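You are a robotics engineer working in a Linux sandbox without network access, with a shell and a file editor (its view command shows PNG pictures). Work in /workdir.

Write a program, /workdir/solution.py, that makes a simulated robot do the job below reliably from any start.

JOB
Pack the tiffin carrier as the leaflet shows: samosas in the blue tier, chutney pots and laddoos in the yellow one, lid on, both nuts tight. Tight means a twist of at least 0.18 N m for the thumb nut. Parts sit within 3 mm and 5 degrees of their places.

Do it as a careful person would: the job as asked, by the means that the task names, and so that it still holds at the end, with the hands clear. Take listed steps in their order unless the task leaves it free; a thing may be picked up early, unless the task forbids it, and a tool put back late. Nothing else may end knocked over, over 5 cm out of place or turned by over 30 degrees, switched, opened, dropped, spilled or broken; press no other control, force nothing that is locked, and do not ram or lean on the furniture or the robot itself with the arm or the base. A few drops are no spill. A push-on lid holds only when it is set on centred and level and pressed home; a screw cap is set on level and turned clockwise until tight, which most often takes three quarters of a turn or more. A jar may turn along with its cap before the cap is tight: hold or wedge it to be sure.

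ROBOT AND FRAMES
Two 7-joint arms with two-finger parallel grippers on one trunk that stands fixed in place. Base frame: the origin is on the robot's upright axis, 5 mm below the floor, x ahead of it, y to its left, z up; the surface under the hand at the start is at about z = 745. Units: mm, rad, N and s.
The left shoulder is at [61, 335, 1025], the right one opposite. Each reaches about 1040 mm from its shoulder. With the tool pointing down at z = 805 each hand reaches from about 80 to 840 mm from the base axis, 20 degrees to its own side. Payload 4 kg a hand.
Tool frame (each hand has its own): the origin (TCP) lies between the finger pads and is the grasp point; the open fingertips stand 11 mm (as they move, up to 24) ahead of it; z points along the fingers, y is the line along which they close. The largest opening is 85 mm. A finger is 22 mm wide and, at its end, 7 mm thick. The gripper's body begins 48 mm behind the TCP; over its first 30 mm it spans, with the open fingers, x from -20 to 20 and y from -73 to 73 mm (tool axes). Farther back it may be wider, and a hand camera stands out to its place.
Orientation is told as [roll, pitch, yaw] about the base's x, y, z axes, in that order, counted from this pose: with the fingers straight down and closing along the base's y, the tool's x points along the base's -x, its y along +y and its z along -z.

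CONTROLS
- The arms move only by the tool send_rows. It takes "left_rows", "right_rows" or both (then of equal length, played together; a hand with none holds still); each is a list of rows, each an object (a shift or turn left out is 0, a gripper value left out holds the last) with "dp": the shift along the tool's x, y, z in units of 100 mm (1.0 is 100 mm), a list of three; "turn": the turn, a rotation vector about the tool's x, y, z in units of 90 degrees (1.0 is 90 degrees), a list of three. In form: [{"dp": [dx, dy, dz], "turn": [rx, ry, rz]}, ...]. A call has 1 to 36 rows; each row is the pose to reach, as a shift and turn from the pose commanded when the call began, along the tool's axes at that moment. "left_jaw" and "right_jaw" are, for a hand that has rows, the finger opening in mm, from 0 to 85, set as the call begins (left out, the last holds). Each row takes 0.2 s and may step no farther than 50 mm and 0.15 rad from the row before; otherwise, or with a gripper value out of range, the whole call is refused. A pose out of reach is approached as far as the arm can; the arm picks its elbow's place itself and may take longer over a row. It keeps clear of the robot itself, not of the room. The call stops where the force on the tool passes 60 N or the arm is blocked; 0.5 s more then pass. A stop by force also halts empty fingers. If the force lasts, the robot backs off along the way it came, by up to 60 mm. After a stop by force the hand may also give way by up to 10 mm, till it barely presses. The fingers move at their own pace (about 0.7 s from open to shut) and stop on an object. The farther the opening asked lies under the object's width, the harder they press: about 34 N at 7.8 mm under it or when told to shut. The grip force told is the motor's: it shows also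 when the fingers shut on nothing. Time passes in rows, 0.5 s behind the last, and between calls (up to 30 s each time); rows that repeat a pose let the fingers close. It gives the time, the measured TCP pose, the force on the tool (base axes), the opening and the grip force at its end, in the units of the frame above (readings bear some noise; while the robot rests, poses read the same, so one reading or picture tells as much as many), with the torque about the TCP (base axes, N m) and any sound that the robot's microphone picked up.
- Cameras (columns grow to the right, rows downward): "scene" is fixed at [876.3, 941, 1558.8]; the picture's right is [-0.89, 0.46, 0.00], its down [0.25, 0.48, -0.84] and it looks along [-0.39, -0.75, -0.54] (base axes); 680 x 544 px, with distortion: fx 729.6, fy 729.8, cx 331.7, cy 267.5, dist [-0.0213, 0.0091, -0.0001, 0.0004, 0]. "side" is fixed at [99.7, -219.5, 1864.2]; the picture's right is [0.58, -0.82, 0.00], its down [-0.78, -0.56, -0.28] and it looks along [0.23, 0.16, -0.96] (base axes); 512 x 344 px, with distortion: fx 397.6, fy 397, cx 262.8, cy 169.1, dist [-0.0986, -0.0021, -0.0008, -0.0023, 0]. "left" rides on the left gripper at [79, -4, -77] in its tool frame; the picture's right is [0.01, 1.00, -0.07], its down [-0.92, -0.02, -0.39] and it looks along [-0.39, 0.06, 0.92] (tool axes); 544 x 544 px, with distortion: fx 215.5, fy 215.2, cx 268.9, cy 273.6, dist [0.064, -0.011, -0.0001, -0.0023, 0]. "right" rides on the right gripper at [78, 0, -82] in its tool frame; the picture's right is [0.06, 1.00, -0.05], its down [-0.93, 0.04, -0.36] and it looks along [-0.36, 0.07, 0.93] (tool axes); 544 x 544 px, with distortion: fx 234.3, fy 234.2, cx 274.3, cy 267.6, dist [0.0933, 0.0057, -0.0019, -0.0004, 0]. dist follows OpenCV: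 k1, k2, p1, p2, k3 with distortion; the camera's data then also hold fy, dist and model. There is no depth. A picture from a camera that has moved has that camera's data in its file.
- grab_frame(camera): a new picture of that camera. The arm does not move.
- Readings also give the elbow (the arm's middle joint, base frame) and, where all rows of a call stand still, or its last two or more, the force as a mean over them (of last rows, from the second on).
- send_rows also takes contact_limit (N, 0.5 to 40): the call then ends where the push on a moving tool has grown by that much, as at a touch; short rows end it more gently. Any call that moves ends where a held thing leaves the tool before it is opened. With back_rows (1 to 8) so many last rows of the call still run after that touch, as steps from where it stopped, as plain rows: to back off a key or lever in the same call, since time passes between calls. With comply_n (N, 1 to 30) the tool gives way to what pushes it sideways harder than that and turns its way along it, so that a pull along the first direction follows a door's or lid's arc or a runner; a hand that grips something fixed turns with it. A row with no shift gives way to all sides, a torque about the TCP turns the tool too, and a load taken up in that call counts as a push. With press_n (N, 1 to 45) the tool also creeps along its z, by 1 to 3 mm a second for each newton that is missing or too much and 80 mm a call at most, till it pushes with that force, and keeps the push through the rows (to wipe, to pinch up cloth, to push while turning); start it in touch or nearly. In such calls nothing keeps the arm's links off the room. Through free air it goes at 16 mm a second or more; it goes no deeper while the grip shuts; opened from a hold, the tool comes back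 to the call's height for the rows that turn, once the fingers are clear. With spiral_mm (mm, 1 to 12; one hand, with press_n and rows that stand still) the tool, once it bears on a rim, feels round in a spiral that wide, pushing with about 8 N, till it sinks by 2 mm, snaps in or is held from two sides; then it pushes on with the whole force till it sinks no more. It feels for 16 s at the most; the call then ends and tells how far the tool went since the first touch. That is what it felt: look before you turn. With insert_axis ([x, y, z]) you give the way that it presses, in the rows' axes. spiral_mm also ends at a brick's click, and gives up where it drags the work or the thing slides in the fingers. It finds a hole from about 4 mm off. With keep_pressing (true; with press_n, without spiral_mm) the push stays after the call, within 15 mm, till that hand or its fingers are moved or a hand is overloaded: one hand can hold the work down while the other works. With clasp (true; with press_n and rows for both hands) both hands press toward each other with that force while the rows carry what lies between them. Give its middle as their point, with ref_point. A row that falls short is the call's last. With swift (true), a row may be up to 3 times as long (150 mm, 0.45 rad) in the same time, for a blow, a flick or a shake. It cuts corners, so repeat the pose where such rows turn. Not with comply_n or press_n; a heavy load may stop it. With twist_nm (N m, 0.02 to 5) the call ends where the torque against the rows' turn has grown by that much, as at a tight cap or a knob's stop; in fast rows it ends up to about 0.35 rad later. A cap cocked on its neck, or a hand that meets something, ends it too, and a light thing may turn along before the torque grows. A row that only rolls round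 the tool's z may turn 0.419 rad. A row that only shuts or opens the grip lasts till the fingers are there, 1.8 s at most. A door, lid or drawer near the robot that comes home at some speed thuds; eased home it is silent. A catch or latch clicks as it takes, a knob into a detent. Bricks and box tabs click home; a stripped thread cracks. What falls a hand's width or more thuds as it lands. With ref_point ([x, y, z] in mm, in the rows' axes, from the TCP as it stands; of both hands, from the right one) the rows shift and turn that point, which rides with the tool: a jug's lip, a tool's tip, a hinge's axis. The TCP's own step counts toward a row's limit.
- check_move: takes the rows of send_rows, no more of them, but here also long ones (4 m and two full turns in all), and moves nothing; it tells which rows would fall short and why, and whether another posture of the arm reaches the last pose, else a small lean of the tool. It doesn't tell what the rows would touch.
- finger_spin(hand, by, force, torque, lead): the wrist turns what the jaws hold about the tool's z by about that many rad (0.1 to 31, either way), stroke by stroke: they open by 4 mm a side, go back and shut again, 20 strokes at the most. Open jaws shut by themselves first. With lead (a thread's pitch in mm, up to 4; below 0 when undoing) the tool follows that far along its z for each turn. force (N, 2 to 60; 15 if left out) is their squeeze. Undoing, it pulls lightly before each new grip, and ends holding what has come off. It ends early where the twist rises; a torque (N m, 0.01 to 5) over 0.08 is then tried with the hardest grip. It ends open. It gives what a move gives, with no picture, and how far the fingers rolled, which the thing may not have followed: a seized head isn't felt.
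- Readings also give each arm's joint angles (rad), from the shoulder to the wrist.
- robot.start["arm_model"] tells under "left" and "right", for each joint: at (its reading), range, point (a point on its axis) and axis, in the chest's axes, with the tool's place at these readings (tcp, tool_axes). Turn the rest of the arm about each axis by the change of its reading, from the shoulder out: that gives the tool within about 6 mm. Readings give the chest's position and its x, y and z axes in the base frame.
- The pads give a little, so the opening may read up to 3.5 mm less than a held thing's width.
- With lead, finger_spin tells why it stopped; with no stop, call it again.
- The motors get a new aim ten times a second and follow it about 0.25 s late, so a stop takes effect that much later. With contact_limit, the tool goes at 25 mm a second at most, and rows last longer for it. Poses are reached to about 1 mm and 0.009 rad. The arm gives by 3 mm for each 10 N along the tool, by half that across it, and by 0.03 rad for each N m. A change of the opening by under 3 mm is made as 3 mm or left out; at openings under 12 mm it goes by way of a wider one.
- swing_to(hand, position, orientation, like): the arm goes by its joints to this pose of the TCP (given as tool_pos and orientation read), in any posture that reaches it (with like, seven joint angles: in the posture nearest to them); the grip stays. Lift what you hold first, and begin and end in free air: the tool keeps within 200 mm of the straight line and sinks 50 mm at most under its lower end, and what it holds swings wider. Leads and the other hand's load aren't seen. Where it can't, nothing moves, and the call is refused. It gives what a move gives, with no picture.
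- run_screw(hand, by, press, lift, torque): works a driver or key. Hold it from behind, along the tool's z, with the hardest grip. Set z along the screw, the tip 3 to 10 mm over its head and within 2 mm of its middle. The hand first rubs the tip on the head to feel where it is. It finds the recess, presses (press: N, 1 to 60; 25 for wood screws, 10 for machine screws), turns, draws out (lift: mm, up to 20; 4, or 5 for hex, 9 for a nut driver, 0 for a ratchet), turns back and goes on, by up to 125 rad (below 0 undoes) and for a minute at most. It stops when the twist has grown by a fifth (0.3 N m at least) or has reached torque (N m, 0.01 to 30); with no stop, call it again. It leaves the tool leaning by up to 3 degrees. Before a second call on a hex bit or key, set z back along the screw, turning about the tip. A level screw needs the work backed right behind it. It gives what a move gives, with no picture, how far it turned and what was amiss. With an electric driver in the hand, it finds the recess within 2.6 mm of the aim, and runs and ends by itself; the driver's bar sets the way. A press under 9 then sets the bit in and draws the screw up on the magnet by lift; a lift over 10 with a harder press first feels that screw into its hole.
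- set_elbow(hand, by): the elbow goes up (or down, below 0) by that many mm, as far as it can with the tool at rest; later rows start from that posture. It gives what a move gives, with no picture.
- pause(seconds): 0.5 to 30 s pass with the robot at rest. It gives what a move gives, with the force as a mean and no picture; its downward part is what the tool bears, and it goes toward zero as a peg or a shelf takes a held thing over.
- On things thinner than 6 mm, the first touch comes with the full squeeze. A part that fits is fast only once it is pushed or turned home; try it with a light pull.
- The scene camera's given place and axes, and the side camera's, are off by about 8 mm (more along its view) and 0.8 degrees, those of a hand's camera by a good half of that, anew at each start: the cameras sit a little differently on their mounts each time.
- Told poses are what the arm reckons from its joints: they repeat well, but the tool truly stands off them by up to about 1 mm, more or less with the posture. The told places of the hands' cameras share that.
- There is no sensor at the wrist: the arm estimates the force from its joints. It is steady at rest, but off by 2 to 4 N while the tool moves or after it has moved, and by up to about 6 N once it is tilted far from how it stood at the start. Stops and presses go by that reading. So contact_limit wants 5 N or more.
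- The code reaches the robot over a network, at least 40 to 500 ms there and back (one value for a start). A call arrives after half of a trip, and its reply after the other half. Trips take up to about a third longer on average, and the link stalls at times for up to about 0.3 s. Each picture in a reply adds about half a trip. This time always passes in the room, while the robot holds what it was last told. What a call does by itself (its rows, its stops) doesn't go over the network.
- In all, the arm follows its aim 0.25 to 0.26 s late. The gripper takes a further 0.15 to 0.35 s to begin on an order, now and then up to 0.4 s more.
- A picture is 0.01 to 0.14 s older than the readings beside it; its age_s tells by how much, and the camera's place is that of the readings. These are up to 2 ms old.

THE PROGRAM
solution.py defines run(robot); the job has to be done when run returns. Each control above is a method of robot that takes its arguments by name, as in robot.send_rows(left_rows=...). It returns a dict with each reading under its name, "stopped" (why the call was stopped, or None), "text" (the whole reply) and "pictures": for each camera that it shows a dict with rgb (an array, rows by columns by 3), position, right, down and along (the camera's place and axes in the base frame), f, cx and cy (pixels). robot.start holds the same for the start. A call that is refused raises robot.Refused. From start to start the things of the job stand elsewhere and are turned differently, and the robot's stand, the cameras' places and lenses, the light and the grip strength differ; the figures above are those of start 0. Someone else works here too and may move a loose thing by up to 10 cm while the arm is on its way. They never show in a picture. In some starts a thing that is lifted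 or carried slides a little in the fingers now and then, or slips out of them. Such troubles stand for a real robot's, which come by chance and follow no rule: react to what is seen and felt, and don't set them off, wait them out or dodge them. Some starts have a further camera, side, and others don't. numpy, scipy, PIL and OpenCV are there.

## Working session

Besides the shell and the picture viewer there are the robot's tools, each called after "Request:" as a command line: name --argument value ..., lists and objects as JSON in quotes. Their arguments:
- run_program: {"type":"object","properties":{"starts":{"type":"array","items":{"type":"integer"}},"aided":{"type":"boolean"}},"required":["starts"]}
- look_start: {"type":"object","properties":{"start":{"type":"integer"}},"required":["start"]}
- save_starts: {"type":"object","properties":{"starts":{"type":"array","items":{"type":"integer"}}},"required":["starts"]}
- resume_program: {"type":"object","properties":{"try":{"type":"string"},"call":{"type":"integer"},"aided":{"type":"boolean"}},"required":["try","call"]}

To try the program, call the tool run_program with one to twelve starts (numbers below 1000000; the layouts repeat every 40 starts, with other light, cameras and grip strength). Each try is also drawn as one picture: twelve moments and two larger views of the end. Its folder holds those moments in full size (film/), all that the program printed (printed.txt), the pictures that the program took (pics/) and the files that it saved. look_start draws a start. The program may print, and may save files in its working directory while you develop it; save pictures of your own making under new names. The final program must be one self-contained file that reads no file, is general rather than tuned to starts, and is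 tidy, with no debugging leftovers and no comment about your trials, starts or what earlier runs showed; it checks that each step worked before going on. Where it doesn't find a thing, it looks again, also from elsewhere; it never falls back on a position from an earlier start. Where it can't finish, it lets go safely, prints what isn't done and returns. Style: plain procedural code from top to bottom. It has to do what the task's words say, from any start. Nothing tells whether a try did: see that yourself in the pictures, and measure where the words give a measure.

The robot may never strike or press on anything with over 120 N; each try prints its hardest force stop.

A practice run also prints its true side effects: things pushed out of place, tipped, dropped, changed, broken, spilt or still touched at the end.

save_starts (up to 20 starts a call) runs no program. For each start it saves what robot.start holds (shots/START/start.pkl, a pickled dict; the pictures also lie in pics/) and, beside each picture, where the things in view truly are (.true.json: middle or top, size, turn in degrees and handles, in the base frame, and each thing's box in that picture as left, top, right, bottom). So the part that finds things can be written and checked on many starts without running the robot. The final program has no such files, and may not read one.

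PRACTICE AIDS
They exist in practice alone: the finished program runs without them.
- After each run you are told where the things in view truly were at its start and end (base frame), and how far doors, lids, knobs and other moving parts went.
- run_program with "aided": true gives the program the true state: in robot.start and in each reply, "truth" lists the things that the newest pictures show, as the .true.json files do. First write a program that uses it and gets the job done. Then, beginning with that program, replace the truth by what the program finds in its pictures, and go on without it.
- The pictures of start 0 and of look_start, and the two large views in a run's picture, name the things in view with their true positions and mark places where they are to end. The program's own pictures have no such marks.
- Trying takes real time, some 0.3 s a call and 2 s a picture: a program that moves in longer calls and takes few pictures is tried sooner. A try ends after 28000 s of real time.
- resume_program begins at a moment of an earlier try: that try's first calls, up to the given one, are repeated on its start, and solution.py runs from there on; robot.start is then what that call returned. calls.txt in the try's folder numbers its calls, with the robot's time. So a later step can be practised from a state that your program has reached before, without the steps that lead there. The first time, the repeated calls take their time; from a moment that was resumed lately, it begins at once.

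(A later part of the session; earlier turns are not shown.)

```bash
cd /workdir && wc -l src/*.py && cat src/a_head.py src/d_motion.py
```

```text
   74 src/a_head.py
  164 src/b_shapes.py
  445 src/c_vision.py
  360 src/d_motion.py
  238 src/e_plan.py
  564 src/f_job.py
  128 src/g_nuts.py
   57 src/h_run.py
  109 src/z_debug.py
 2139 total
"""Packs the tiffin carrier: blue tier, samosas, yellow tier, pots, laddoos, lid, nuts.

Lengths are in mm and angles in rad. The parts' shapes are given at a nominal size; their true
size, their places and the height of the board are measured with the hand cameras.
A thing's pose is the middle of its underside (p) and its axes (R).
"""
from itertools import permutations, product
from types import SimpleNamespace

import cv2
import numpy as np
from scipy.spatial.transform import Rotation

HANDS = ("left", "right")
SIDE = {"left": 1, "right": -1}
OTHER = {"left": "right", "right": "left"}
SHOULDER = {hand: np.array([60.0, 330.0 * SIDE[hand], 1025.0]) for hand in HANDS}
UP = np.array([0.0, 0.0, 1.0])
FINGERS_DOWN = np.diag([-1.0, 1.0, -1.0])
CAMERA_MOUNT = np.array([80.0, 0.0, -79.0])
UPPER_ARM, FOREARM, HAND_LENGTH = 421.0, 314.0, 309.5

state = SimpleNamespace()


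# ---------------------------------------------------------------- geometry

def norm(v):
    return np.linalg.norm(v, axis=-1)


def heading(angle):
    return np.array([np.cos(angle), np.sin(angle), 0.0])


def bearing(v):
    return np.arctan2(v[1], v[0])


def wrap(angle, period=2 * np.pi):
    return (angle + period / 2) % period - period / 2


def rotation(vector):
    return cv2.Rodrigues(np.asarray(vector, float))[0]


def rotation_vector(R):
    return Rotation.from_matrix(R).as_rotvec()


def spin(angle):
    return rotation(angle * UP)


def lean_of(axis):
    """The rotation vector that tips the vertical onto this axis."""
    return heading(bearing(axis) + np.pi / 2) * np.arctan2(norm(axis[:2]), axis[2])


def tool_axes(yaw, lean=(0, 0, 0)):
    """The axes of a tool that points down, leans by a rotation vector and is then turned by yaw."""
    return spin(yaw) @ rotation(lean) @ FINGERS_DOWN


def yaw_and_lean(R):
    lean = lean_of(-R[:, 2])
    yaw = bearing(rotation(-lean) @ -R[:, 0])
    return yaw, spin(-yaw) @ lean


def straightened(R):
    """These tool axes without their lean."""
    return tool_axes(yaw_and_lean(R)[0])


# ---------------------------------------------------------------- moving the arms

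PARK = {hand: np.array([450.0, 360.0 * SIDE[hand], 1030.0]) for hand in HANDS}
MOST_BEND = 1.88


def measured(hand):
    turn = Rotation.from_euler("xyz", state.reading[hand + "_orientation"]).as_matrix()
    return np.array(state.reading[hand + "_tool_pos"], float), turn @ FINGERS_DOWN


def opening(hand):
    return state.reading[hand + "_grip_width"]


def squeeze(hand):
    return state.reading[hand + "_finger_force"]


def cruise_height():
    """The TCP height at which the hand, and anything in it, passes over the rods and the lid's handle."""
    return state.board + 36 + 132 * state.scale


def arm_line(hand, p, R):
    """The line from the shoulder to the wrist, with the tool in this pose."""
    return p - HAND_LENGTH * R[:, 2] - SHOULDER[hand]


def arm_slopes(hand, p, R):
    """How steeply the upper arm and the forearm rise, with the elbow up and the tool in this pose."""
    arm = arm_line(hand, p, R)
    length = norm(arm)
    cosines = [(length ** 2 + a ** 2 - b ** 2) / (2 * length * a) for a, b in permutations((UPPER_ARM, FOREARM))]
    return np.arcsin(arm[2] / length) + np.arccos(np.clip(cosines, -1, 1)) * [1, -1]


def wrist_bend(hand, p, R):
    """The angle between the forearm and the tool in this pose; infinite where the wrist can't be."""
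    arm = arm_line(hand, p, R)
    if not 248 < norm(arm) < 720 or norm(arm[:2]) < 170 or norm((SHOULDER[hand] + arm)[:2]) < 120:
        return np.inf
    slope = arm_slopes(hand, p, R)[1]
    forearm = heading(bearing(arm)) * np.cos(slope) + UP * np.sin(slope)
    return np.arccos(np.clip(forearm @ R[:, 2], -1, 1))


def winding(hand, p, R, near=2.95):
    """How far the last joint is wound from its one end, 0 to 2 pi, with the tool in this pose."""
    turn = SIDE[hand] * (yaw_and_lean(R)[0] - bearing(arm_line(hand, p, R)))
    return near + wrap(turn - near)


def wound(hand, p, amount):
    """The axes of the upright tool at p with this winding."""
    return tool_axes(bearing(p - SHOULDER[hand]) + SIDE[hand] * amount)


def reachable(hand, p, R):
    """Whether the arm takes this pose within its joints' ranges and clear of the other, parked hand."""
    room = min(apart(q, PARK[OTHER[hand]]) for q in (p, p - HAND_LENGTH * R[:, 2]))
    least_bend = 0.0 if R[2, 2] < -0.995 else 0.45
    return least_bend <= wrist_bend(hand, p, R) < MOST_BEND and room > 200 and 0.2 < winding(hand, p, R) < 5.65


def pulled_in(hand, p, R):
    """This pose, shifted level towards the middle of the arm's reach as far as the arm needs it."""
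    outward = arm_line(hand, p, R) * [1, 1, 0]
    points = np.linspace(p, p + outward * (450 / norm(outward) - 1), 40)
    return next((q for q in points if wrist_bend(hand, q, R) < MOST_BEND), p), R


def play(paths, jaw=None, **options):
    """Sends each of these hands through its poses, a row for each, in one call. Gives the reason if it was stopped."""
    for hand, poses in paths.items():
        p0, R0 = state.aim[hand]
        options[hand + "_rows"] = [{"dp": ((p - p0) @ R0 / 100).tolist(),
                                    "turn": (rotation_vector(R0.T @ R) / (np.pi / 2)).tolist()} for p, R in poses]
        if jaw is not None:
            options[hand + "_jaw"] = float(np.clip(jaw, 0, 85))
    state.reading = state.robot.send_rows(**options)
    for hand, poses in paths.items():
        state.aim[hand] = measured(hand) if state.reading["stopped"] else poses[-1]
    return state.reading["stopped"]


def send(hand, poses, jaw=None, **options):
    """Sends the tool through any number of poses. Gives the reason if it was stopped."""
    poses = [pose for start, end in zip([state.aim[hand]] + poses, poses) for pose in line(start, end, 49)]
    for first in range(0, len(poses), 36):
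        if play({hand: poses[first:first + 36]}, jaw, **options):
            break
    return state.reading["stopped"]


def line(start, end, step):
    """The poses along a straight move."""
    (p0, R0), (p1, R1) = start, end
    turn = rotation_vector(R1 @ R0.T)
    count = int(max(1, np.ceil(norm(p1 - p0) / step), np.ceil(norm(turn) / 0.145)))
    return [(p0 + (p1 - p0) * k / count, rotation(turn * k / count) @ R0) for k in range(1, count + 1)]


def move(hand, p, R=None, step=30, jaw=None, **options):
    """Moves straight, by step mm a row. Gives the reason if it was stopped."""
    R = state.aim[hand][1] if R is None else R
    return send(hand, line(state.aim[hand], (p, R), step) + [(p, R)], jaw, **options)


def move_by(hand, shift, step=30, **options):
    return move(hand, state.aim[hand][0] + shift, step=step, **options)


def set_jaw(hand, jaw):
    aim = state.aim[hand]
    if send(hand, [aim] * 5, jaw):
        send(hand, [aim] * 3)


def travel(hand, p, R, jaw=None):
    """Goes up, across above everything, and down to a pose. Tells whether it got there."""
    if OTHER[hand] not in state.resting:
        park(OTHER[hand])
    state.resting.discard(hand)
    return cross(hand, p, R, jaw)


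def wrist_turn(hand, p, R):
    """The turn about the vertical that takes the tool to a pose without passing the last joint's ends."""
    p0, R0 = state.aim[hand]
    now = winding(hand, p0, R0, np.pi - state.reading[hand + "_joint angles"][6])
    rough = SIDE[hand] * (winding(hand, p, R) - now)
    return rough + wrap(yaw_and_lean(R)[0] - yaw_and_lean(R0)[0] - rough)


def raise_elbow(hand):
    """Brings an elbow that has swung to the side back up, away from the walls."""
    arm = arm_line(hand, *state.aim[hand])
    axis, elbow = arm / norm(arm), state.reading[hand + "_elbow"] - SHOULDER[hand]
    spoke = elbow - axis * (elbow @ axis)
    if abs(spoke @ heading(bearing(arm) + np.pi / 2)) > 125:
        rise = np.sqrt(norm(spoke) ** 2 - 70 ** 2) * norm(axis[:2]) - spoke[2]
        state.reading = state.robot.set_elbow(hand=hand, by=float(rise))


def glide(hand, poses, jaw):
    """Sends the tool through free air. The elbow swings aside as the upper arm gets steep, so it goes in stages."""
    while poses:
        raise_elbow(hand)
        steepest = max(arm_slopes(hand, *state.aim[hand])[0] + 0.06, 1.3)
        count = next((i + 1 for i, pose in enumerate(poses) if arm_slopes(hand, *pose)[0] > steepest), len(poses))
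        if send(hand, poses[:count], jaw):
            break
        poses = poses[count:]
    return state.reading["stopped"]


def cross(hand, p, R, jaw=None):
    """Like travel, but leaves the other hand where it is."""
    p0, R0 = state.aim[hand]
    (yaw0, lean0), (_, lean1) = yaw_and_lean(R0), yaw_and_lean(R)
    turn = wrist_turn(hand, p, R)
    a, b = (np.r_[q[:2], max(q[2], cruise_height())] for q in (p0, p))
    step = 35 if state.held else 48
    count = int(max(1, np.ceil(norm(b - a) / step), np.ceil((abs(turn) + norm(lean1 - lean0)) / 0.14)))
    poses = line((p0, R0), (a, R0), 30) + [(a, R0)] if a[2] > p0[2] + 1 else []
    poses += [pulled_in(hand, a + (b - a) * s, tool_axes(yaw0 + turn * s, lean0 + (lean1 - lean0) * s))
              for s in np.arange(1, count + 1) / count]
    if b[2] > p[2] + 1:
        poses += [(b, R)] + line((b, R), (p, R), 25)
    stopped = glide(hand, poses + [(p, R)], jaw)
    if arrived(hand, p, R):
        return True
    state.aim[hand] = measured(hand)
    if not stopped:
        unwind(hand)
    return False


def arrived(hand, p, R):
    p1, R1 = measured(hand)
    return norm(p1 - p) < 6 and norm(rotation_vector(R1 @ R.T)) < 0.05


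def unwind(hand):
    """Brings an arm that fell short back to its plain posture, with the elbow up."""
    p, R = state.aim[hand]
    move(hand, *pulled_in(hand, np.r_[p[:2], max(p[2], cruise_height() + 60)], R))
    for amount in sorted((1.0, 3.0, 5.0), key=lambda a: abs(a - winding(hand, p, R))):
        try:
            state.reading = state.robot.swing_to(hand=hand, position=PARK[hand].tolist(),
                                                 orientation=[0, 0, wrap(SIDE[hand] * amount)],
                                                 like=[0, 0.25, 0, 1.65, 0, 1.25, np.pi - amount])
            break
        except state.robot.Refused:
            continue
    state.aim[hand] = measured(hand)


def park(hand):
    cross(hand, PARK[hand], wound(hand, PARK[hand], 0.5))
    state.resting.add(hand)


def settle(hand, p, R, lever=0.0):
    """Puts the tool exactly over p. The joints stick a little, so it always comes in from the same side."""
    bias, twist = np.zeros(3), 0.0
    detour = spin(bearing(p - SHOULDER[hand])) @ [0, 4, 5]
    for _ in range(5):
        goal = (p + bias, spin(twist) @ R)
        aside = (goal[0] + detour, spin(0.03) @ goal[1])
        send(hand, line(state.aim[hand], aside, 25) + [aside] + line(aside, goal, 3.5) + [goal])
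        p1, R1 = measured(hand)
        error, turn = p - p1, rotation_vector(R @ R1.T)[2]
        if norm(error[:2]) + abs(turn) * lever < 0.45:
            break
        bias, twist = bias + error, twist + turn


# ---------------------------------------------------------------- looking

def picture(hand):
    data = state.robot.grab_frame(camera=hand)["pictures"][hand]
    return make_picture(hand, data, measured(hand), opening(hand))


def view_place(target, R, ahead, aside):
    """The TCP's place at cruise height from which the camera sees the target at these slopes off the tool's axis."""
    ray = R @ [-ahead, aside, 1]
    offset = R @ CAMERA_MOUNT
    return target - offset + ray * (cruise_height() + offset[2] - target[2]) / ray[2]


def pictures_of(hand, target, slopes, R=None):
    """Pictures of a point from above, one for each pair of slopes, from as near as the arm gets."""
    R = state.aim[hand][1] if R is None else R
    pics = []
    for ahead, aside in slopes:
        p = view_place(target, R, ahead, aside)
        outward = arm_line(hand, p, R) * [1, 1, 0]
        p += outward * (np.clip(norm(outward), 220, 675) / norm(outward) - 1)
        amount = winding(hand, p, R, winding(hand, target, R))
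        if travel(hand, p, spin(SIDE[hand] * (np.clip(amount, 0.2, 5.65) - amount)) @ R):
            pics.append(picture(hand))
    return pics


def views_round(thing):
    """Close, slanting pictures of a thing from all round, as far as there is room for the hand."""
    hand = min(HANDS, key=lambda h: abs(apart(thing.p, SHOULDER[h]) - 420))
    points = obstacles(thing, thing.p)
    pics = []
    for amount in np.linspace(0.4, 5.5, 6):
        R = wound(hand, thing.p, amount)
        places = [middle(thing) - R @ [ahead, 0, height] for height in (65, 85, 110, 150) for ahead in (-50, 0, 80)]
        places = [p for p in places if within_reach(hand, p, R) and clearance(p, R, 70, 70, points) > 8]
        if places and travel(hand, places[0], R, 70):
            pics.append(picture(hand))
    return pics


def survey(hand, shift=(0, 0, 0)):
    """Pictures of one hand's half of the work from high above."""
    pics = []
    for x, y in ((480, 320), (650, 300), (600, 80), (470, 40)):
        p = np.array([x, y * SIDE[hand], 1070.0]) + shift
        if travel(hand, p, wound(hand, p, 0.3), jaw=50):
            pics.append(picture(hand))
    return pics


def calibration_views(hand, target):
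    """Pictures with the wrist turned and leaning in many ways, which tell how the camera sits on the hand."""
    pics = []
    outward = bearing(target - SHOULDER[hand])
    for amount, way, lean in ((0.8, 1.9, 0.5), (1.6, 0, 0), (2.8, -1.9, 0.5), (4.0, 1.9, 0.45), (5.0, 0, 0)):
        R = rotation(lean * heading(outward + SIDE[hand] * way + np.pi / 2)) @ wound(hand, target, amount)
        if travel(hand, view_place(target, R, 0.1, 0) - 25 * R[:, 2], R):
            pics.append(picture(hand))
    return pics


def first_look():
    """Calibrates the hand cameras on the coloured things, then finds all things and the board's height."""
    pics = []
    for hand in HANDS:
        overview = survey(hand)
        for pic in overview:
            detect(TIERS, [pic])
            detect(("pot", "samosa"), [pic])
        depth = np.mean([t.p[0] for t in state.things] or [WORK_MIDDLE[0]])
        target = np.array([np.clip(depth + 30, 440, 560), 100 * SIDE[hand] - 40, state.board])
        pics += overview + calibration_views(hand, target)
    if state.things:
        fit(state.things, pics, (14, 10, 7, 4, 3, 2), calibrate=True)
        state.board = np.median([t.p[2] for t in state.things])
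    state.things = []
    detect_all(pics)
    if state.things:
        fit(state.things, pics, (3, 2, 1.5, 1.5), calibrate=True)
        state.board = np.median([t.p[2] for t in state.things])
    state.footings = [t.p[:2] for t in state.things if abs(t.p[2] - state.board) < 3 and tilt(t) < 0.05]
    state.back = max((t.p[0] for t in state.things), default=WORK_MIDDLE[0]) + 45


def detect_all(pics, height=0.0):
    for kinds in (TIERS, ("lid",), ("frame",), SMALL):
        detect(kinds, pics, height)


def search(kind):
    """Looks over the whole work for missing things, from other places each time."""
    pics = []
    for shift in ((0, 0, 0), (-70, 40, -60), (10, -50, 0)):
        if missing(kind):
            for hand in HANDS:
                pics += survey(hand, shift)
            if state.stack:
                locate_carrier(pics)
            for thing in [t for t in state.things if not t.packed and agreement(t, nearest_pictures(t, pics), 2) < 0.5]:
                forget(thing)
            for height in (0, 25, 50, 75, 95):
                detect_all(pics, height)
            if missing(kind):
                detect_leaning(kind, pics)
    return not missing(kind)


def forget(thing):
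    state.things = [t for t in state.things if t is not thing]


def locate_carrier(pics):
    """Finds the carrier by its topmost part, and takes along all that is packed. Tells whether it was seen."""
    top = state.stack[-1]
    p, R = top.p, top.R
    if not locate(top, pics):
        return False
    turn = spin(wrap(bearing(top.R[:, 0]) - bearing(R[:, 0]), np.pi))
    top.R = turn @ R
    for thing in state.things:
        if thing.packed and thing is not top:
            thing.p, thing.R = top.p + turn @ (thing.p - p), turn @ thing.R
    frame = state.stack[0]
    if top is not frame:
        frame.p, frame.R = at(top, -SEAT[top.kind] * UP), top.R
        fit_rods(frame, pics, 0.5)
    return True


def check_neighbours(thing, pics):
    """Finds anew the things round this one that are no longer where they were."""
    for other in state.things:
        if other is thing or (other.packed and other is not state.stack[-1]) or apart(other.p, thing.p) > 230:
            continue
        clear = [pic for pic in pics if shows(pic, other, 0.7)]
        if clear and agreement(other, clear, 2.5) < 0.45:
            locate_carrier(pics) if other.packed else locate(other, pics)
```

```bash
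cd /workdir && cat src/f_job.py
```

```text
# ---------------------------------------------------------------- taking and setting down

TWO_VIEWS = ((0.1, -0.28), (0.1, 0.28))


def holds(hand, grip):
    """Whether the thing is in the hand: a firm grip is felt, a light one is checked in a picture."""
    if grip.name not in DELICATE:
        return squeeze(hand) > 3 and max(1.5, grip.width - 6) < opening(hand) < grip.width + 6
    fit_in_hand(hand, [picture(hand)])
    return state.held.score > 0.4


def mean_squeeze(hand, count):
    forces = []
    for _ in range(count):
        send(hand, [state.aim[hand]])
        forces.append(squeeze(hand))
    return np.mean(forces)


def close_lightly(hand, jaw):
    """Closes to an opening by the shortest stroke that the jaws make. Gives their force."""
    set_jaw(hand, jaw + 3.4)
    set_jaw(hand, jaw)
    return mean_squeeze(hand, 4)


def lift_gently(hand, width):
    """Closes farther and farther till a delicate thing stays gripped just off the ground. Gives the pose of closing.

    Asked for a millimetre less than a thing's width, the jaws would crush it. They land up to half a millimetre off
    what is asked, so each opening is tried till they land on its tight side.
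    """
    needed = 0.45
    for jaw in width - np.arange(0.25, 2, 0.15):
        for _ in range(12):
            force = close_lightly(hand, jaw)
            if not 0.15 < force < min(0.9, 0.45 + opening(hand) - jaw):
                break
        if force > 0.25:
            pose = measured(hand)
            move_by(hand, 6 * UP, step=6)
            if mean_squeeze(hand, 7) > needed:
                return pose
            move_by(hand, -6 * UP, step=2)
            needed = max(needed - 0.06, 0.27)
        if force > 1.3:
            break
    return None


def close_on(hand, grip):
    """Shuts the jaws, as hard as the thing bears. Gives the tool's pose in which they met it, or None."""
    if grip.name in DELICATE:
        return lift_gently(hand, grip.width)
    set_jaw(hand, grip.width - 4 if grip.name == "nut" else 0)
    return measured(hand) if holds(hand, grip) else None


def pick_up(thing, way):
    """Looks at a thing once more and takes it. Tells whether it is in the hand."""
    hand, grip = way.hand, way.grip
    lever, axes = grip.p - middle(thing), thing.R
    view = straightened(grip.R)
    sides = sorted((-0.42, 0.42), key=lambda s: abs(apart(view_place(thing.p, view, 0.05, s), SHOULDER[hand]) - 450))
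    slopes = [(0.1, 0.6 * s) for s in sides] if thing.kind in LARGE else [(0.05, sides[0])]
    pics = pictures_of(hand, middle(thing), slopes, view)
    above = grip.p - grip.R[:, 2] * (75 if thing.kind == "frame" else 55)
    if not travel(hand, above, grip.R, grip.take):
        return False
    pics.append(picture(hand))
    if not locate(thing, pics) or agreement(thing, pics[-1:], 2) < 0.4:
        if not locate(thing, pics[-1:]) and not locate(thing, look_round(hand, thing.p)):
            forget(thing)
        return False
    check_neighbours(thing, pics)
    thing.packed = in_place(thing)
    turn = rotation_vector(thing.R @ axes.T) if SHAPES[thing.kind].period else axes @ lean_of(thing.R[:, 2] @ axes)
    p, R = middle(thing) + rotation(turn) @ lever, rotation(turn) @ grip.R
    moved = norm(p - grip.p) > 6 or norm(turn) > (0.09 if SHAPES[thing.kind].period else 0.25)
    if thing.packed or moved or clearance(p, R, grip.width, grip.take, obstacles(thing, p)) < -1:
        return False
    move(hand, p - 32 * R[:, 2], R)
    if move(hand, p, step=3.5, contact_limit=6):
        blocked = norm(measured(hand)[0] - p) > 4
        move_by(hand, -R[:, 2] * (40 if blocked else 1.5))
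        if blocked:
            return False
    closed = close_on(hand, grip)
    if closed is not None:
        offset = (p - closed[0]) @ closed[1] * [0 if grip.name == "cross" else 1, 0, 1]
        state.held, state.in_hand = thing, ((thing.p - p) @ R + offset, R.T @ thing.R)
        ground = make_thing("board", np.r_[thing.p[:2], lowest(thing)], spin(bearing(thing.R[:, 0])))
        way.origin = make_place(ground, (0, 0, 0))
        if tilt(thing) < 0.05 and lowest(thing) < state.board + 3:
            state.vacated = [make_place(ground, (0, 0, 0), yaw=0.0)] if thing.kind in LARGE else []
        levelling = -lean_of(thing.R[:, 2]) * (thing.kind in LARGE and tilt(thing) < 0.2)
        move(hand, state.aim[hand][0] + 30 * UP, rotation(levelling) @ state.aim[hand][1], step=8)
        return still_held(hand, grip)
    set_jaw(hand, grip.take)
    move_by(hand, -R[:, 2] * 40)
    return False


def look_round(hand, p):
    """Wide pictures of the surroundings of a place."""
    pics = []
    for amount in (1.5, 3.0, 4.5):
        outward = (p - SHOULDER[hand]) * [1, 1, 0]
        q = SHOULDER[hand] + outward * np.clip(norm(outward), 320, 620) / norm(outward)
        q[2] = cruise_height() + 50
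        if travel(hand, q, wound(hand, q, amount)):
            pics.append(picture(hand))
    return pics


def still_held(hand, grip):
    """Whether the thing is still in the hand. If it has slipped out, looks for it below.

    Food may not stand out from what lies behind it, so it gets a second look with the wrist turned.
    """
    thing = state.held
    p, R = follow_hand(hand)
    if holds(hand, grip):
        return True
    above = np.r_[p[:2], max(p[2], cruise_height())]
    if grip.name in DELICATE:
        travel(hand, above, spin(1.4 * SIDE[hand] * np.sign(2.9 - winding(hand, p, R))) @ R)
        if holds(hand, grip):
            travel(hand, p, R)
            return True
    state.held = None
    move(hand, above, jaw=grip.take)
    find_fallen(hand, thing)
    return False


def find_fallen(hand, thing):
    """Looks round the place where a thing was lost, on the board and on the carrier; forgets it if it isn't there."""
    state.fallen.add(thing.kind)
    pics = look_round(hand, thing.p)
    for height in (0, 25, 50, 75, 95):
        thing.p[2] = state.board + height
        if locate(thing, pics):
            thing.packed = in_place(thing)
            return
    forget(thing)
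    detect_leaning(thing.kind, pics)


def fit_in_hand(hand, pics):
    """Measures how the held thing sits in the fingers; the last picture is from the present pose."""
    thing = state.held
    p, R = follow_hand(hand)
    views = [SimpleNamespace(**{**vars(pics[-1]), "image": pic.image}) for pic in pics]
    steady, slid = (make_thing(thing.kind, thing.p, thing.R) for _ in range(2))
    fit([steady], views, (2.5, 1.5, 1, 1), shift=(1, 1, 0.1), turning=0.02,
        tipping=0.02 if thing.kind in LARGE else 1e-4)
    fit([slid], views, (10, 7, 4, 2.5, 1.5, 1), shift=(5, 5, 1), turning=0.1,
        tipping=1e-4 if thing.kind == "laddoo" else 0.03)
    steady.score, slid.score = (agreement(t, views, 0.8) for t in (steady, slid))
    best = slid if slid.score > max(steady.score + 0.15, 0.55) else steady
    thing.p, thing.R, thing.score = best.p, best.R, best.score
    state.in_hand = (thing.p - p) @ R, R.T @ thing.R


def follow_hand(hand):
    """Updates the held thing's pose from the tool's, which it gives."""
    p, R = measured(hand)
    state.held.p, state.held.R = p + R @ state.in_hand[0], R @ state.in_hand[1]
    return p, R


def tool_at_place(way):
    """The tool's pose that has the held thing in its place."""
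    offset, axes = state.in_hand
    place, R = way.place, way.R
    lean = lean_of(R @ axes[:, 2])
    if norm(lean) < 0.4:
        R = rotation(-lean) @ R
    if place.yaw is not None:
        turn = bearing(place.anchor.R[:, 0]) + place.yaw - bearing(R @ axes[:, 0])
        R = spin(wrap(turn, SHAPES[state.held.kind].period)) @ R
    placed = make_thing(state.held.kind, at(place.anchor, place.local), R @ axes)
    return placed.p - R @ offset + (placed.p[2] - lowest(placed)) * UP, R


def let_go(hand, grip):
    _, R = follow_hand(hand)
    state.held = None
    set_jaw(hand, grip.release)
    move_by(hand, -R[:, 2] * 24, step=8)


def lower_to_rest(hand):
    """Lowers the held thing where it is, until something bears it."""
    follow_hand(hand)
    move_by(hand, (state.board - BOARD_THICKNESS - lowest(state.held)) * UP, step=3, contact_limit=5)


def set_down(way):
    """Sets the held thing on the board, or else back where it came from. Tells whether it was held until then."""
    hand, thing = way.hand, state.held
    for attempt in range(4):
        if attempt == 2:
            way.place, way.R = way.origin, way.grip.R
        p, R = tool_at_place(way)
        there = travel(hand, p + 45 * UP, R)
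        if not still_held(hand, way.grip):
            return False
        if there:
            fit_in_hand(hand, [picture(hand)])
            p, R = tool_at_place(way)
            if not move(hand, p + 4 * UP, R, step=5, contact_limit=7):
                move(hand, p, step=1, contact_limit=5)
            break
    else:
        lower_to_rest(hand)
    let_go(hand, way.grip)
    if not locate(thing, pictures_of(hand, middle(thing), TWO_VIEWS, straightened(R))):
        find_fallen(hand, thing)
    return True


def height_above(hand, p):
    return measured(hand)[0][2] - p[2]


def feel_in(way, p, R, entry):
    """Lowers a part over the rods, trying round about where it comes to rest on their tips.

    entry is how far above its place it would come to rest then. Tells whether it went in.
    """
    hand = way.hand
    lever = ROD_SPAN if state.held.kind in LARGE else 0.0
    for attempt in range(14):
        offset = 0.8 * np.sqrt(attempt) * heading(2.4 * attempt)
        twist = 0.006 * (0, 0, 1, -1)[attempt % 4] * (attempt > 5)
        settle(hand, p + offset + (entry + 4) * UP, spin(twist) @ R, lever)
        move_by(hand, -(height_above(hand, p) - entry + 5) * UP, step=1, contact_limit=5)
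        if not holds(hand, way.grip):
            return False
        if height_above(hand, p) < entry - 3.2:
            if entry > 12:
                move_by(hand, -(height_above(hand, p) - 4) * UP, step=3, contact_limit=9)
            move_by(hand, -(height_above(hand, p) + 1.5) * UP, step=1, contact_limit=6)
            if height_above(hand, p) < 5.5:
                return True
        move_by(hand, (entry + 5 - height_above(hand, p)) * UP, step=6)
    return False


def put_into_carrier(way):
    """Brings the held thing to its place in the carrier. Tells whether it was let go there."""
    hand, thing = way.hand, state.held
    top = state.stack[-1]
    large = thing.kind in LARGE
    pics = pictures_of(hand, middle(top), [(-0.2, 0)] if large else TWO_VIEWS, way.R)
    if not still_held(hand, way.grip) or not pics:
        return False
    fit_in_hand(hand, pics)
    blank_out(pics[-1], at(thing, outer_points(thing.kind) * [1.03, 1.03, 1]))
    for pic in pics:
        pic.free = pics[-1].free
    if not (agreement(top, pics, 2, details=False, in_sight=0.05) > 0.4 if large else locate_carrier(pics)):
        state.carrier_lost = True
        return False
    entry = state.scale * {"samosa": 13, "laddoo": 13, "pot": 8.9, "nut": 7.8}.get(
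        thing.kind, ROD_TOP - SEAT.get(thing.kind, 0) - EAR_UNDERSIDE.get(thing.kind, 0))
    p, R = tool_at_place(way)
    there = travel(hand, p + (entry + 12) * UP, R)
    if not still_held(hand, way.grip) or not there:
        return False
    p, R = tool_at_place(way)
    if thing.kind in DELICATE:
        p = p + min(drop_height(p, R, way.grip, obstacles(thing, p)), 14) * UP
        settle(hand, p + 11 * UP, R, 20)
        move_by(hand, -height_above(hand, p) * UP, step=1.5, contact_limit=5)
    elif not feel_in(way, p, R, entry):
        still_held(hand, way.grip)
        return False
    let_go(hand, way.grip)
    if thing.kind in SOFT:
        thing.p[2] = at(top, TIER_FLOOR * UP)[2]
    return True


def nudge(thing, way):
    """Slides food that lies in its quarter into its exact place. Tells whether it is there."""
    hand = way.hand
    if not travel(hand, way.p + 30 * UP, way.R, way.width + 6):
        return False
    if agreement(thing, [picture(hand)], 2) > 0.4:
        settle(hand, way.p + 9 * UP, way.R, 20)
        if not move_by(hand, -height_above(hand, way.p) * UP, step=1.5, contact_limit=5):
            for jaw in way.width - np.arange(0, 8, 0.3):
                force = close_lightly(hand, jaw)
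                if force > 0.4 or (force > 0.15 and opening(hand) > jaw + 0.65):
                    break
            for gain in (1.0, 0.8, 0.6):
                move(hand, state.aim[hand][0] + gain * (way.goal[0] - measured(hand)[0]), way.goal[1], step=1)
            set_jaw(hand, opening(hand) + 4)
        move_by(hand, 24 * UP, step=6)
    inspect(hand)
    return thing.packed


def push(thing, way):
    """Pushes food that can't be gripped in its tier towards its place. Tells whether it is there."""
    hand = way.hand
    if not travel(hand, way.p + 35 * UP, way.R, 0):
        return False
    if not move(hand, way.p, step=2, contact_limit=5):
        move_by(hand, way.shift, step=1.5, contact_limit=5)
        move_by(hand, -2 * way.shift / norm(way.shift))
    move_by(hand, 35 * UP, step=6)
    inspect(hand)
    return thing.packed


def shift_aside(thing, *choices):
    """Moves a thing to a spot on the board, from the first of these lists that allows it. Tells whether it is there."""
    way = next(filter(None, (plan(thing, places) for places in choices)), None)
    return way is not None and pick_up(thing, way) and set_down(way)


# ---------------------------------------------------------------- the steps of the job

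LEAFLET = {"blue": "the blue tier on the frame", "samosa": "the samosas in the blue tier",
           "yellow": "the yellow tier on the blue one", "pot": "the chutney pots in the yellow tier",
           "laddoo": "the laddoos in the yellow tier", "lid": "the lid on", "nut": "the nuts on their rods"}


def places_for(kind):
    """Where the leaflet shows such things."""
    if kind in LARGE:
        return [make_place(the("frame"), SEAT[kind] * UP, yaw=0.0)]
    if kind == "nut":
        return [make_place(the("frame"), (side * ROD_SPAN, 0, SEAT["nut"] + 6)) for side in (-1, 1)]
    angles = np.radians({"samosa": (45, 135, 225, 315), "pot": (45, 225), "laddoo": (135, 315)}[kind])
    points = [QUARTER_RADIUS[kind] * heading(a) + TIER_FLOOR * UP for a in angles]
    if kind == "samosa":
        return [make_place(the("blue"), p, yaw=a) for p, a in zip(points, angles)]
    return [make_place(the("yellow"), p, closing=a + np.pi / 2) for p, a in zip(points, angles)]


def off_place(thing, place):
    return norm(thing.p - at(place.anchor, place.local))


def sits_in(thing, place):
    """Whether a thing is in its place, within the job's limits less a margin for measuring; a nut, on its rod."""
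    goal = at(place.anchor, place.local)
    if thing.kind == "nut":
        return apart(middle(thing), goal) < 5 and -14 < lowest(thing) - goal[2] < 6
    turn = 0 if place.yaw is None else wrap(bearing(thing.R[:, 0]) - bearing(place.anchor.R[:, 0]) - place.yaw,
                                            SHAPES[thing.kind].period)
    share = np.clip(0.65 + 0.07 * (thing.tries + thing.packed), 0.72, 1.0)
    high = 2.1 * share if thing.kind == "laddoo" else 3.5
    angle = max(abs(turn), 0.7 * tilt(thing))
    return apart(thing.p, goal) < 3 * share and -3.5 < thing.p[2] - goal[2] < high and angle < np.radians(5) * share


def in_place(thing):
    """Whether a small thing sits in one of its places on the carrier as it now stands."""
    due = bool(state.stack) and thing.kind in CONTENTS[state.stack[-1].kind]
    return due and any(sits_in(thing, place) for place in places_for(thing.kind))


def look_at_carrier(hand, R=None):
    """Takes close pictures of the carrier and finds it in them; searches if it is gone. Gives the pictures."""
    for _ in range(3):
        before = state.stack[-1].p
        pics = pictures_of(hand, middle(state.stack[-1]), TWO_VIEWS, R)
        if locate_carrier(pics):
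            if apart(before, state.stack[-1].p) < 15:
                state.carrier_lost = False
                return pics
        elif not locate_carrier(look_round(hand, before)):
            locate_carrier(survey("left") + survey("right"))
    return []


def inspect_part(hand, part):
    """Looks whether a tier or the lid sits in its place, and notes it if so."""
    pics = pictures_of(hand, middle(part), TWO_VIEWS)
    if locate(part, pics):
        frame = make_thing("frame", np.r_[part.p[:2], the("frame").p[2]], spin(bearing(part.R[:, 0])))
        on_the_rods = apart(frame.p, the("frame").p) < 8 and abs(frame.R[:, 0] @ the("frame").R[:, 1]) < 0.08
        if on_the_rods and sits_in(part, make_place(frame, SEAT[part.kind] * UP, 0.0)):
            part.packed, part.R = True, frame.R
            state.stack.append(part)
            locate_carrier(pics)


def inspect(hand, R=None):
    """Looks into the carrier and notes which of the things in view sit in their places. Tells whether it was seen."""
    pics = look_at_carrier(hand, R)
    kinds = CONTENTS[state.stack[-1].kind]
    for thing in [t for t in state.things if t.kind in kinds and apart(t.p, the("frame").p) < 100]:
        if locate(thing, pics):
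            thing.packed = in_place(thing)
        elif pics and (not thing.packed or (thing.kind in SOFT and agreement(thing, pics, 2) < 0.3)):
            thing.packed = False
            find_fallen(hand, thing)
    return bool(pics)


def nearest_hand(p):
    return min(HANDS, key=lambda hand: apart(SHOULDER[hand], p))


def check_lie(thing):
    """Looks closely at food that may lie on the wrong face: a laddoo that stands too high, or a pot after a fall."""
    if thing.kind == "laddoo" and (tilt(thing) > 0.05 or not -2.5 < off_floor(thing) < 1.3):
        pics = views_round(thing)
        if locate(thing, pics):
            find_lie(thing, pics)
    if thing.kind == "pot" and "pot" in state.fallen:
        pics = views_round(thing)
        if locate(thing, pics):
            find_pot_lid(thing, pics)


def open_steps():
    """The kinds of things that are still to be packed, in the leaflet's order."""
    return [kind for kind in LEAFLET if sum(t.packed for t in state.things if t.kind == kind) < COUNT[kind]]


def pack(kind):
    """Packs things of a kind till all are in place or an earlier step needs mending. False if it is stuck."""
    state.setbacks = 0
    dead_ends = []
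    for _ in range(4 * COUNT[kind] + 14):
        if state.carrier_lost:
            look_at_carrier(nearest_hand(the("frame").p))
        if open_steps()[:1] != [kind]:
            return True
        loose = [t for t in state.things if t.kind == kind and not t.packed]
        if not loose:
            unseen = missing(kind)
            if not search(kind) and missing(kind) == unseen:
                return False
            continue
        loose.sort(key=lambda t: apart(t.p, the("frame").p))
        thing = loose[state.setbacks // 4 % len(loose)]
        state.setbacks = 0 if advance(thing, dead_ends) else state.setbacks + 1
        if state.setbacks % 4 == 3 and apart(thing.p, the("frame").p) > 100:
            state.doubted.append(thing)
            forget(thing)
            search(kind)
    return False


def advance(thing, dead_ends):
    """Packs a thing, or else sets it down nearer upright or within better reach. Tells whether that worked."""
    check_lie(thing)
    others = [t for t in state.things if t.kind == thing.kind and t is not thing]
    places = [place for place in places_for(thing.kind) if all(off_place(t, place) > 25 for t in others)]
    distance = apart(thing.p, the("frame").p)
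    if in_carrier(thing):
        return mend(thing, places)
    if thing.kind in LARGE and (distance < 140 or tilt(thing) > 0.2):
        if distance < 8:
            inspect_part(nearest_hand(thing.p), thing)
        return thing.packed or shift_aside(thing, free_spots(thing) + state.vacated)
    if tilt(thing) < 0.08:
        way = plan(thing, places)
        if way is not None:
            return carry_in(thing, way)
        dead_ends.append(thing.p)
    goals = [at(place.anchor, place.local) for place in places]
    able = [hand for hand in HANDS if any(hand == nearest_hand(p) or apart(p, SHOULDER[hand]) < 670 for p in goals)]
    return shift_aside(thing, free_spots(thing, avoid=dead_ends, hands=able), free_spots(thing, avoid=dead_ends))


def mend(thing, places):
    """Slides, takes out again or pushes food that lies amiss in its tier. Tells whether that worked."""
    place = min(places, key=lambda place: off_place(thing, place))
    if thing.kind in SOFT and off_place(thing, place) < 14 and tilt(thing) < 0.2 and abs(off_floor(thing)) < 4:
        way = plan_nudge(thing, place)
        if way is not None:
            thing.tries += 1
            return nudge(thing, way)
    way = plan(thing, free_spots(thing))
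    if way is None and thing.kind == "laddoo":
        ball = turned(thing, -lean_of(thing.R[:, 2]))
        thing.p, thing.R = ball.p, ball.R
        way = plan(thing, free_spots(thing))
    if way is not None and state.setbacks % 4 < 3:
        return pick_up(thing, way) and set_down(way)
    way = plan_push(thing, place)
    return way is not None and push(thing, way)


def carry_in(thing, way):
    """Takes a thing, puts it into the carrier and checks it there. If it won't go in, sets it down again.

    Before a tier or the lid covers food, that is checked once more.
    """
    if thing.kind in LARGE and not (inspect(way.hand, way.R) and open_steps()[0] == thing.kind):
        return False
    if not pick_up(thing, way):
        return False
    if put_into_carrier(way):
        thing.tries += 1
        if thing.kind in LARGE:
            inspect_part(way.hand, thing)
        else:
            inspect(way.hand)
    elif state.held is not None:
        way.place, way.R = way.origin, way.grip.R
        set_down(way)
    return thing.packed


def handy(frame, limit):
    """Whether both hands reach all over the frame, and each has a rod on its own side."""
    rods = sorted(at(frame, [(-ROD_SPAN, 0, 0), (ROD_SPAN, 0, 0)]), key=lambda p: -p[1])
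    return (stretch(frame.p) < limit and abs(frame.R[0, 0]) < 0.6
            and all(apart(rod, SHOULDER[hand]) < limit + 25 for rod, hand in zip(rods, HANDS)))


def in_the_way(frame):
    """The things that a frame in this pose, with the tiers on it, would touch or nearly touch."""
    edge = at(frame, np.vstack([lathe([(TIER_RADIUS, 0), (45, 0), (15, 0)], sides=24), box((-97, 97), (-9, 9), (0,))]))
    return [t for t in state.things
            if t.kind != "frame" and apart(t.p, frame.p) < 230 and distance_to(t, edge).min() < 10]


def effort_to_reach(goal):
    """A cost for bringing the frame into this pose and clearing the way for it."""
    frame = the("frame")
    turn = wrap(bearing(goal.R[:, 0]) - bearing(frame.R[:, 0]), np.pi)
    return apart(goal.p, frame.p) + 30 * abs(turn) + sum(500 if t.kind in LARGE else 70 for t in in_the_way(goal))


def set_up_frame():
    """Makes sure that the frame stands where both hands can work on it; moves it no more than it must."""
    state.setbacks = 0
    for _ in range(12):
        if missing("frame") and not search("frame"):
            return False
        frame = the("frame")
        if handy(frame, 655):
            frame.packed = True
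            state.stack = [frame]
            return True
        least = np.clip(wrap(bearing(frame.R[:, 0]) - np.pi / 2, np.pi), -0.5, 0.5)
        options = [make_thing("frame", p, spin(np.pi / 2 + a)) for p in board_grid(20) for a in (least, -0.5, 0, 0.5)]
        goal = min((goal for goal in options if handy(goal, 642)), key=effort_to_reach, default=None)
        if goal is None:
            return False
        blockers = in_the_way(goal)
        if blockers:
            thing = blockers[state.setbacks % len(blockers)]
            done = shift_aside(thing, free_spots(thing, [goal]))
        else:
            done = shift_aside(frame, [spot_on_board(goal.p, bearing(goal.R[:, 0]))])
        state.setbacks = 0 if done else state.setbacks + 1
    return False
```

```bash
cd /workdir && cat src/g_nuts.py src/h_run.py
```

```text
# ---------------------------------------------------------------- tightening the nuts

THREAD_PITCH = 1.0
LONG_STROKE, SHORT_STROKE = 2.1, 0.4
SEATING_TWIST = 0.27
TIGHTENING_TWISTS = (0.3,) * 10 + (0.26,) * 6
NUT_OPENING = 37


def nut_gap(nut):
    return nut.p[2] - middle(the("lid"))[2]


def make_turner(hand, nut):
    """Where a hand stands to turn a nut, and the range in which its camera stays clear of the other hand.

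    yaw is the tool's at the start of a stroke, and angle tells how far it has turned clockwise from there.
    """
    p = np.r_[nut.p[:2], middle(the("lid"))[2] + 5 + fingertip(GRIP["nut"][0])] - state.correction[hand][2]
    facing_lid = bearing(the("lid").p - nut.p)
    excess = max(0, winding(hand, p, tool_axes(facing_lid), near=5) - 5.65)
    yaw = facing_lid - excess if hand == "left" else facing_lid + LONG_STROKE
    return SimpleNamespace(hand=hand, p=p, yaw=yaw, stroke=LONG_STROKE - excess, angle=0.0)


def turner_pose(turner, angle):
    return turner.p - THREAD_PITCH * angle / (2 * np.pi) * UP, tool_axes(turner.yaw - angle)


def reach_for_nut(turner):
    """Lowers the open fingers round a nut while the other hand stays where it is. Tells whether they got there."""
    hand = turner.hand
    turner.angle = turner.stroke / 2
    p, R = turner_pose(turner, turner.angle)
    state.resting.discard(hand)
    if not cross(hand, p + 40 * UP, R, NUT_OPENING + 3):
        return False
    settle(hand, p + 24 * UP, R)
    turner.p = turner.p + (state.aim[hand][0] - p) * [1, 1, 0]
    return not move_by(hand, -24 * UP, step=3, contact_limit=6)


def roll(turners, angles, step, jaw, **options):
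    """Sets the jaws, then turns these hands together to these angles. Gives the reason if they were stopped."""
    count = 1 + int(max(abs(angle - t.angle) for t, angle in zip(turners, angles)) / step)
    paths = {t.hand: [state.aim[t.hand]] * 2 + [turner_pose(t, a) for a in np.linspace(t.angle, angle, count + 1)]
             for t, angle in zip(turners, angles)}
    stopped = play(paths, jaw, **options)
    for t in turners:
        t.angle = wrap(t.yaw - yaw_and_lean(state.aim[t.hand][1])[0])
    return stopped


def has_nut(turner):
    return holds(turner.hand, SimpleNamespace(name="nut", width=GRIP["nut"][0] * state.scale))


def run_down(turners):
    """Turns these hands' nuts in step until one bears on the lid. Tells whether one does."""
    stroke = min(t.stroke for t in turners)
    for _ in range(int(10 * 2 * np.pi / stroke)):
        roll(turners, [0.0] * len(turners), 0.38, NUT_OPENING)
        stopped = roll(turners, [stroke] * len(turners), 0.22, 0, twist_nm=SEATING_TWIST)
        if stopped or not all(map(has_nut, turners)):
            return all(map(has_nut, turners))
    return False


def withstanding(turners, hands, twist):
    """Those of these hands whose nuts, gripped afresh, stop a stroke with this twist.

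    The stroke is short, since slipping fingers would wander off the nut in a long one, and all jaws close along the
    lid's rim, so that the carrier can't swing out of them.
    """
    starts = [0.0 if t.hand == "left" else t.stroke - SHORT_STROKE for t in turners]
    roll(turners, starts, 0.38, NUT_OPENING)
    roll(turners, starts, 0.38, 0)
    return {t.hand for t in turners if t.hand in hands and all(map(has_nut, turners))
            and "torque" in (roll([t], [t.angle + SHORT_STROKE], 0.04, 0, twist_nm=twist) or "")}


def pull_tight(turners):
    """Runs the nuts down till each withstands three twists in a row, as one may be noise. Tells whether both did."""
    loose = set(HANDS)
    for twist in TIGHTENING_TWISTS:
        if not run_down([t for t in turners if t.hand in loose]):
            return False
        firm = loose
        for _ in range(3):
            firm = firm and withstanding(turners, firm, twist)
        loose = loose - firm
        if not loose or not all(map(has_nut, turners)):
            break
    return not loose


def look_at_nuts(nuts):
    """Finds the carrier and notes which nuts are on their rods. Tells whether both are."""
    lid = the("lid")
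    views = [tool_axes(bearing(lid.R[:, 0]) + side * np.pi / 2) for side in (-1, 1)]
    for hand in sorted(HANDS, key=lambda h: h in state.resting):
        pics = look_at_carrier(hand, min(views, key=lambda R: abs(winding(hand, lid.p, R) - 3.5)))
        for nut in nuts:
            nut.packed = locate(nut, pics) and in_place(nut)
        if all(nut.packed for nut in nuts):
            return True
    return False


def tighten_nuts():
    """Tightens both nuts at once, a hand on each, as one alone would lever the tiers up. Tells whether it did."""
    nuts = sorted((t for t in state.things if t.kind == "nut"), key=lambda t: -t.p[1])
    tight = False
    for attempt in range(5):
        if not look_at_nuts(nuts):
            return False
        tight = tight and max(map(nut_gap, nuts)) < 3
        if tight or attempt == 4:
            break
        turners = [make_turner(hand, nut) for hand, nut in zip(HANDS, nuts)]
        tight = all(map(reach_for_nut, sorted(turners, key=lambda t: t.hand in state.resting))) and pull_tight(turners)
        for hand in HANDS:
            if hand not in state.resting:
                set_jaw(hand, NUT_OPENING + 3)
                move_by(hand, 30 * UP, step=8)
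    return tight


# ---------------------------------------------------------------- the job

def do_job():
    """Takes the leaflet's steps in their order, going back to one that has come undone."""
    first_look()
    if not set_up_frame():
        return
    for _ in range(24):
        if not open_steps():
            state.tight = tighten_nuts()
        if not open_steps() or not pack(open_steps()[0]):
            return


def clear_hands():
    """Lowers what a hand may still hold until it rests, lets go and takes the hands away."""
    for hand in HANDS:
        state.aim[hand] = measured(hand)
        if hand not in state.resting:
            if state.held is not None:
                lower_to_rest(hand)
                state.held = None
            set_jaw(hand, opening(hand) + 10)
            move_by(hand, -30 * state.aim[hand][1][:, 2], step=8)
    for hand in HANDS:
        park(hand)


def start_afresh(robot):
    state.robot, state.reading = robot, robot.start
    state.aim = {hand: measured(hand) for hand in HANDS}    # the poses last commanded
    state.resting = set()                                   # the parked hands
    state.white = {}                                        # each camera's colour cast
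    state.correction = {hand: np.zeros((4, 3)) for hand in HANDS}
    state.scale, state.board = 1.02, 750.0                  # rough, until the first look has measured them
    state.things = []
    state.stack = []                                        # the carrier's parts that are in place, from the bottom up
    state.held = state.in_hand = None                       # what a hand holds, and its pose in the tool's axes
    state.doubted = []                                      # sightings of things that couldn't be taken
    state.vacated = []                                      # where the large part taken last came from
    state.fallen = set()                                    # the kinds of things that may lie on another face
    state.setbacks = 0
    state.carrier_lost = state.tight = False
    state.random = np.random.default_rng(0)


def run(robot):
    start_afresh(robot)
    for task in (do_job, clear_hands):
        try:
            task()
        except (robot.Refused, ValueError, LookupError, StopIteration, cv2.error) as error:
            print("The work was broken off:", repr(error))
    to_do = [LEAFLET[kind] for kind in open_steps()] + ["both nuts tight"] * (not state.tight)
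    print("Not done: " + "; ".join(to_do) if to_do else "The tiffin carrier is packed and both nuts are tight.")
```

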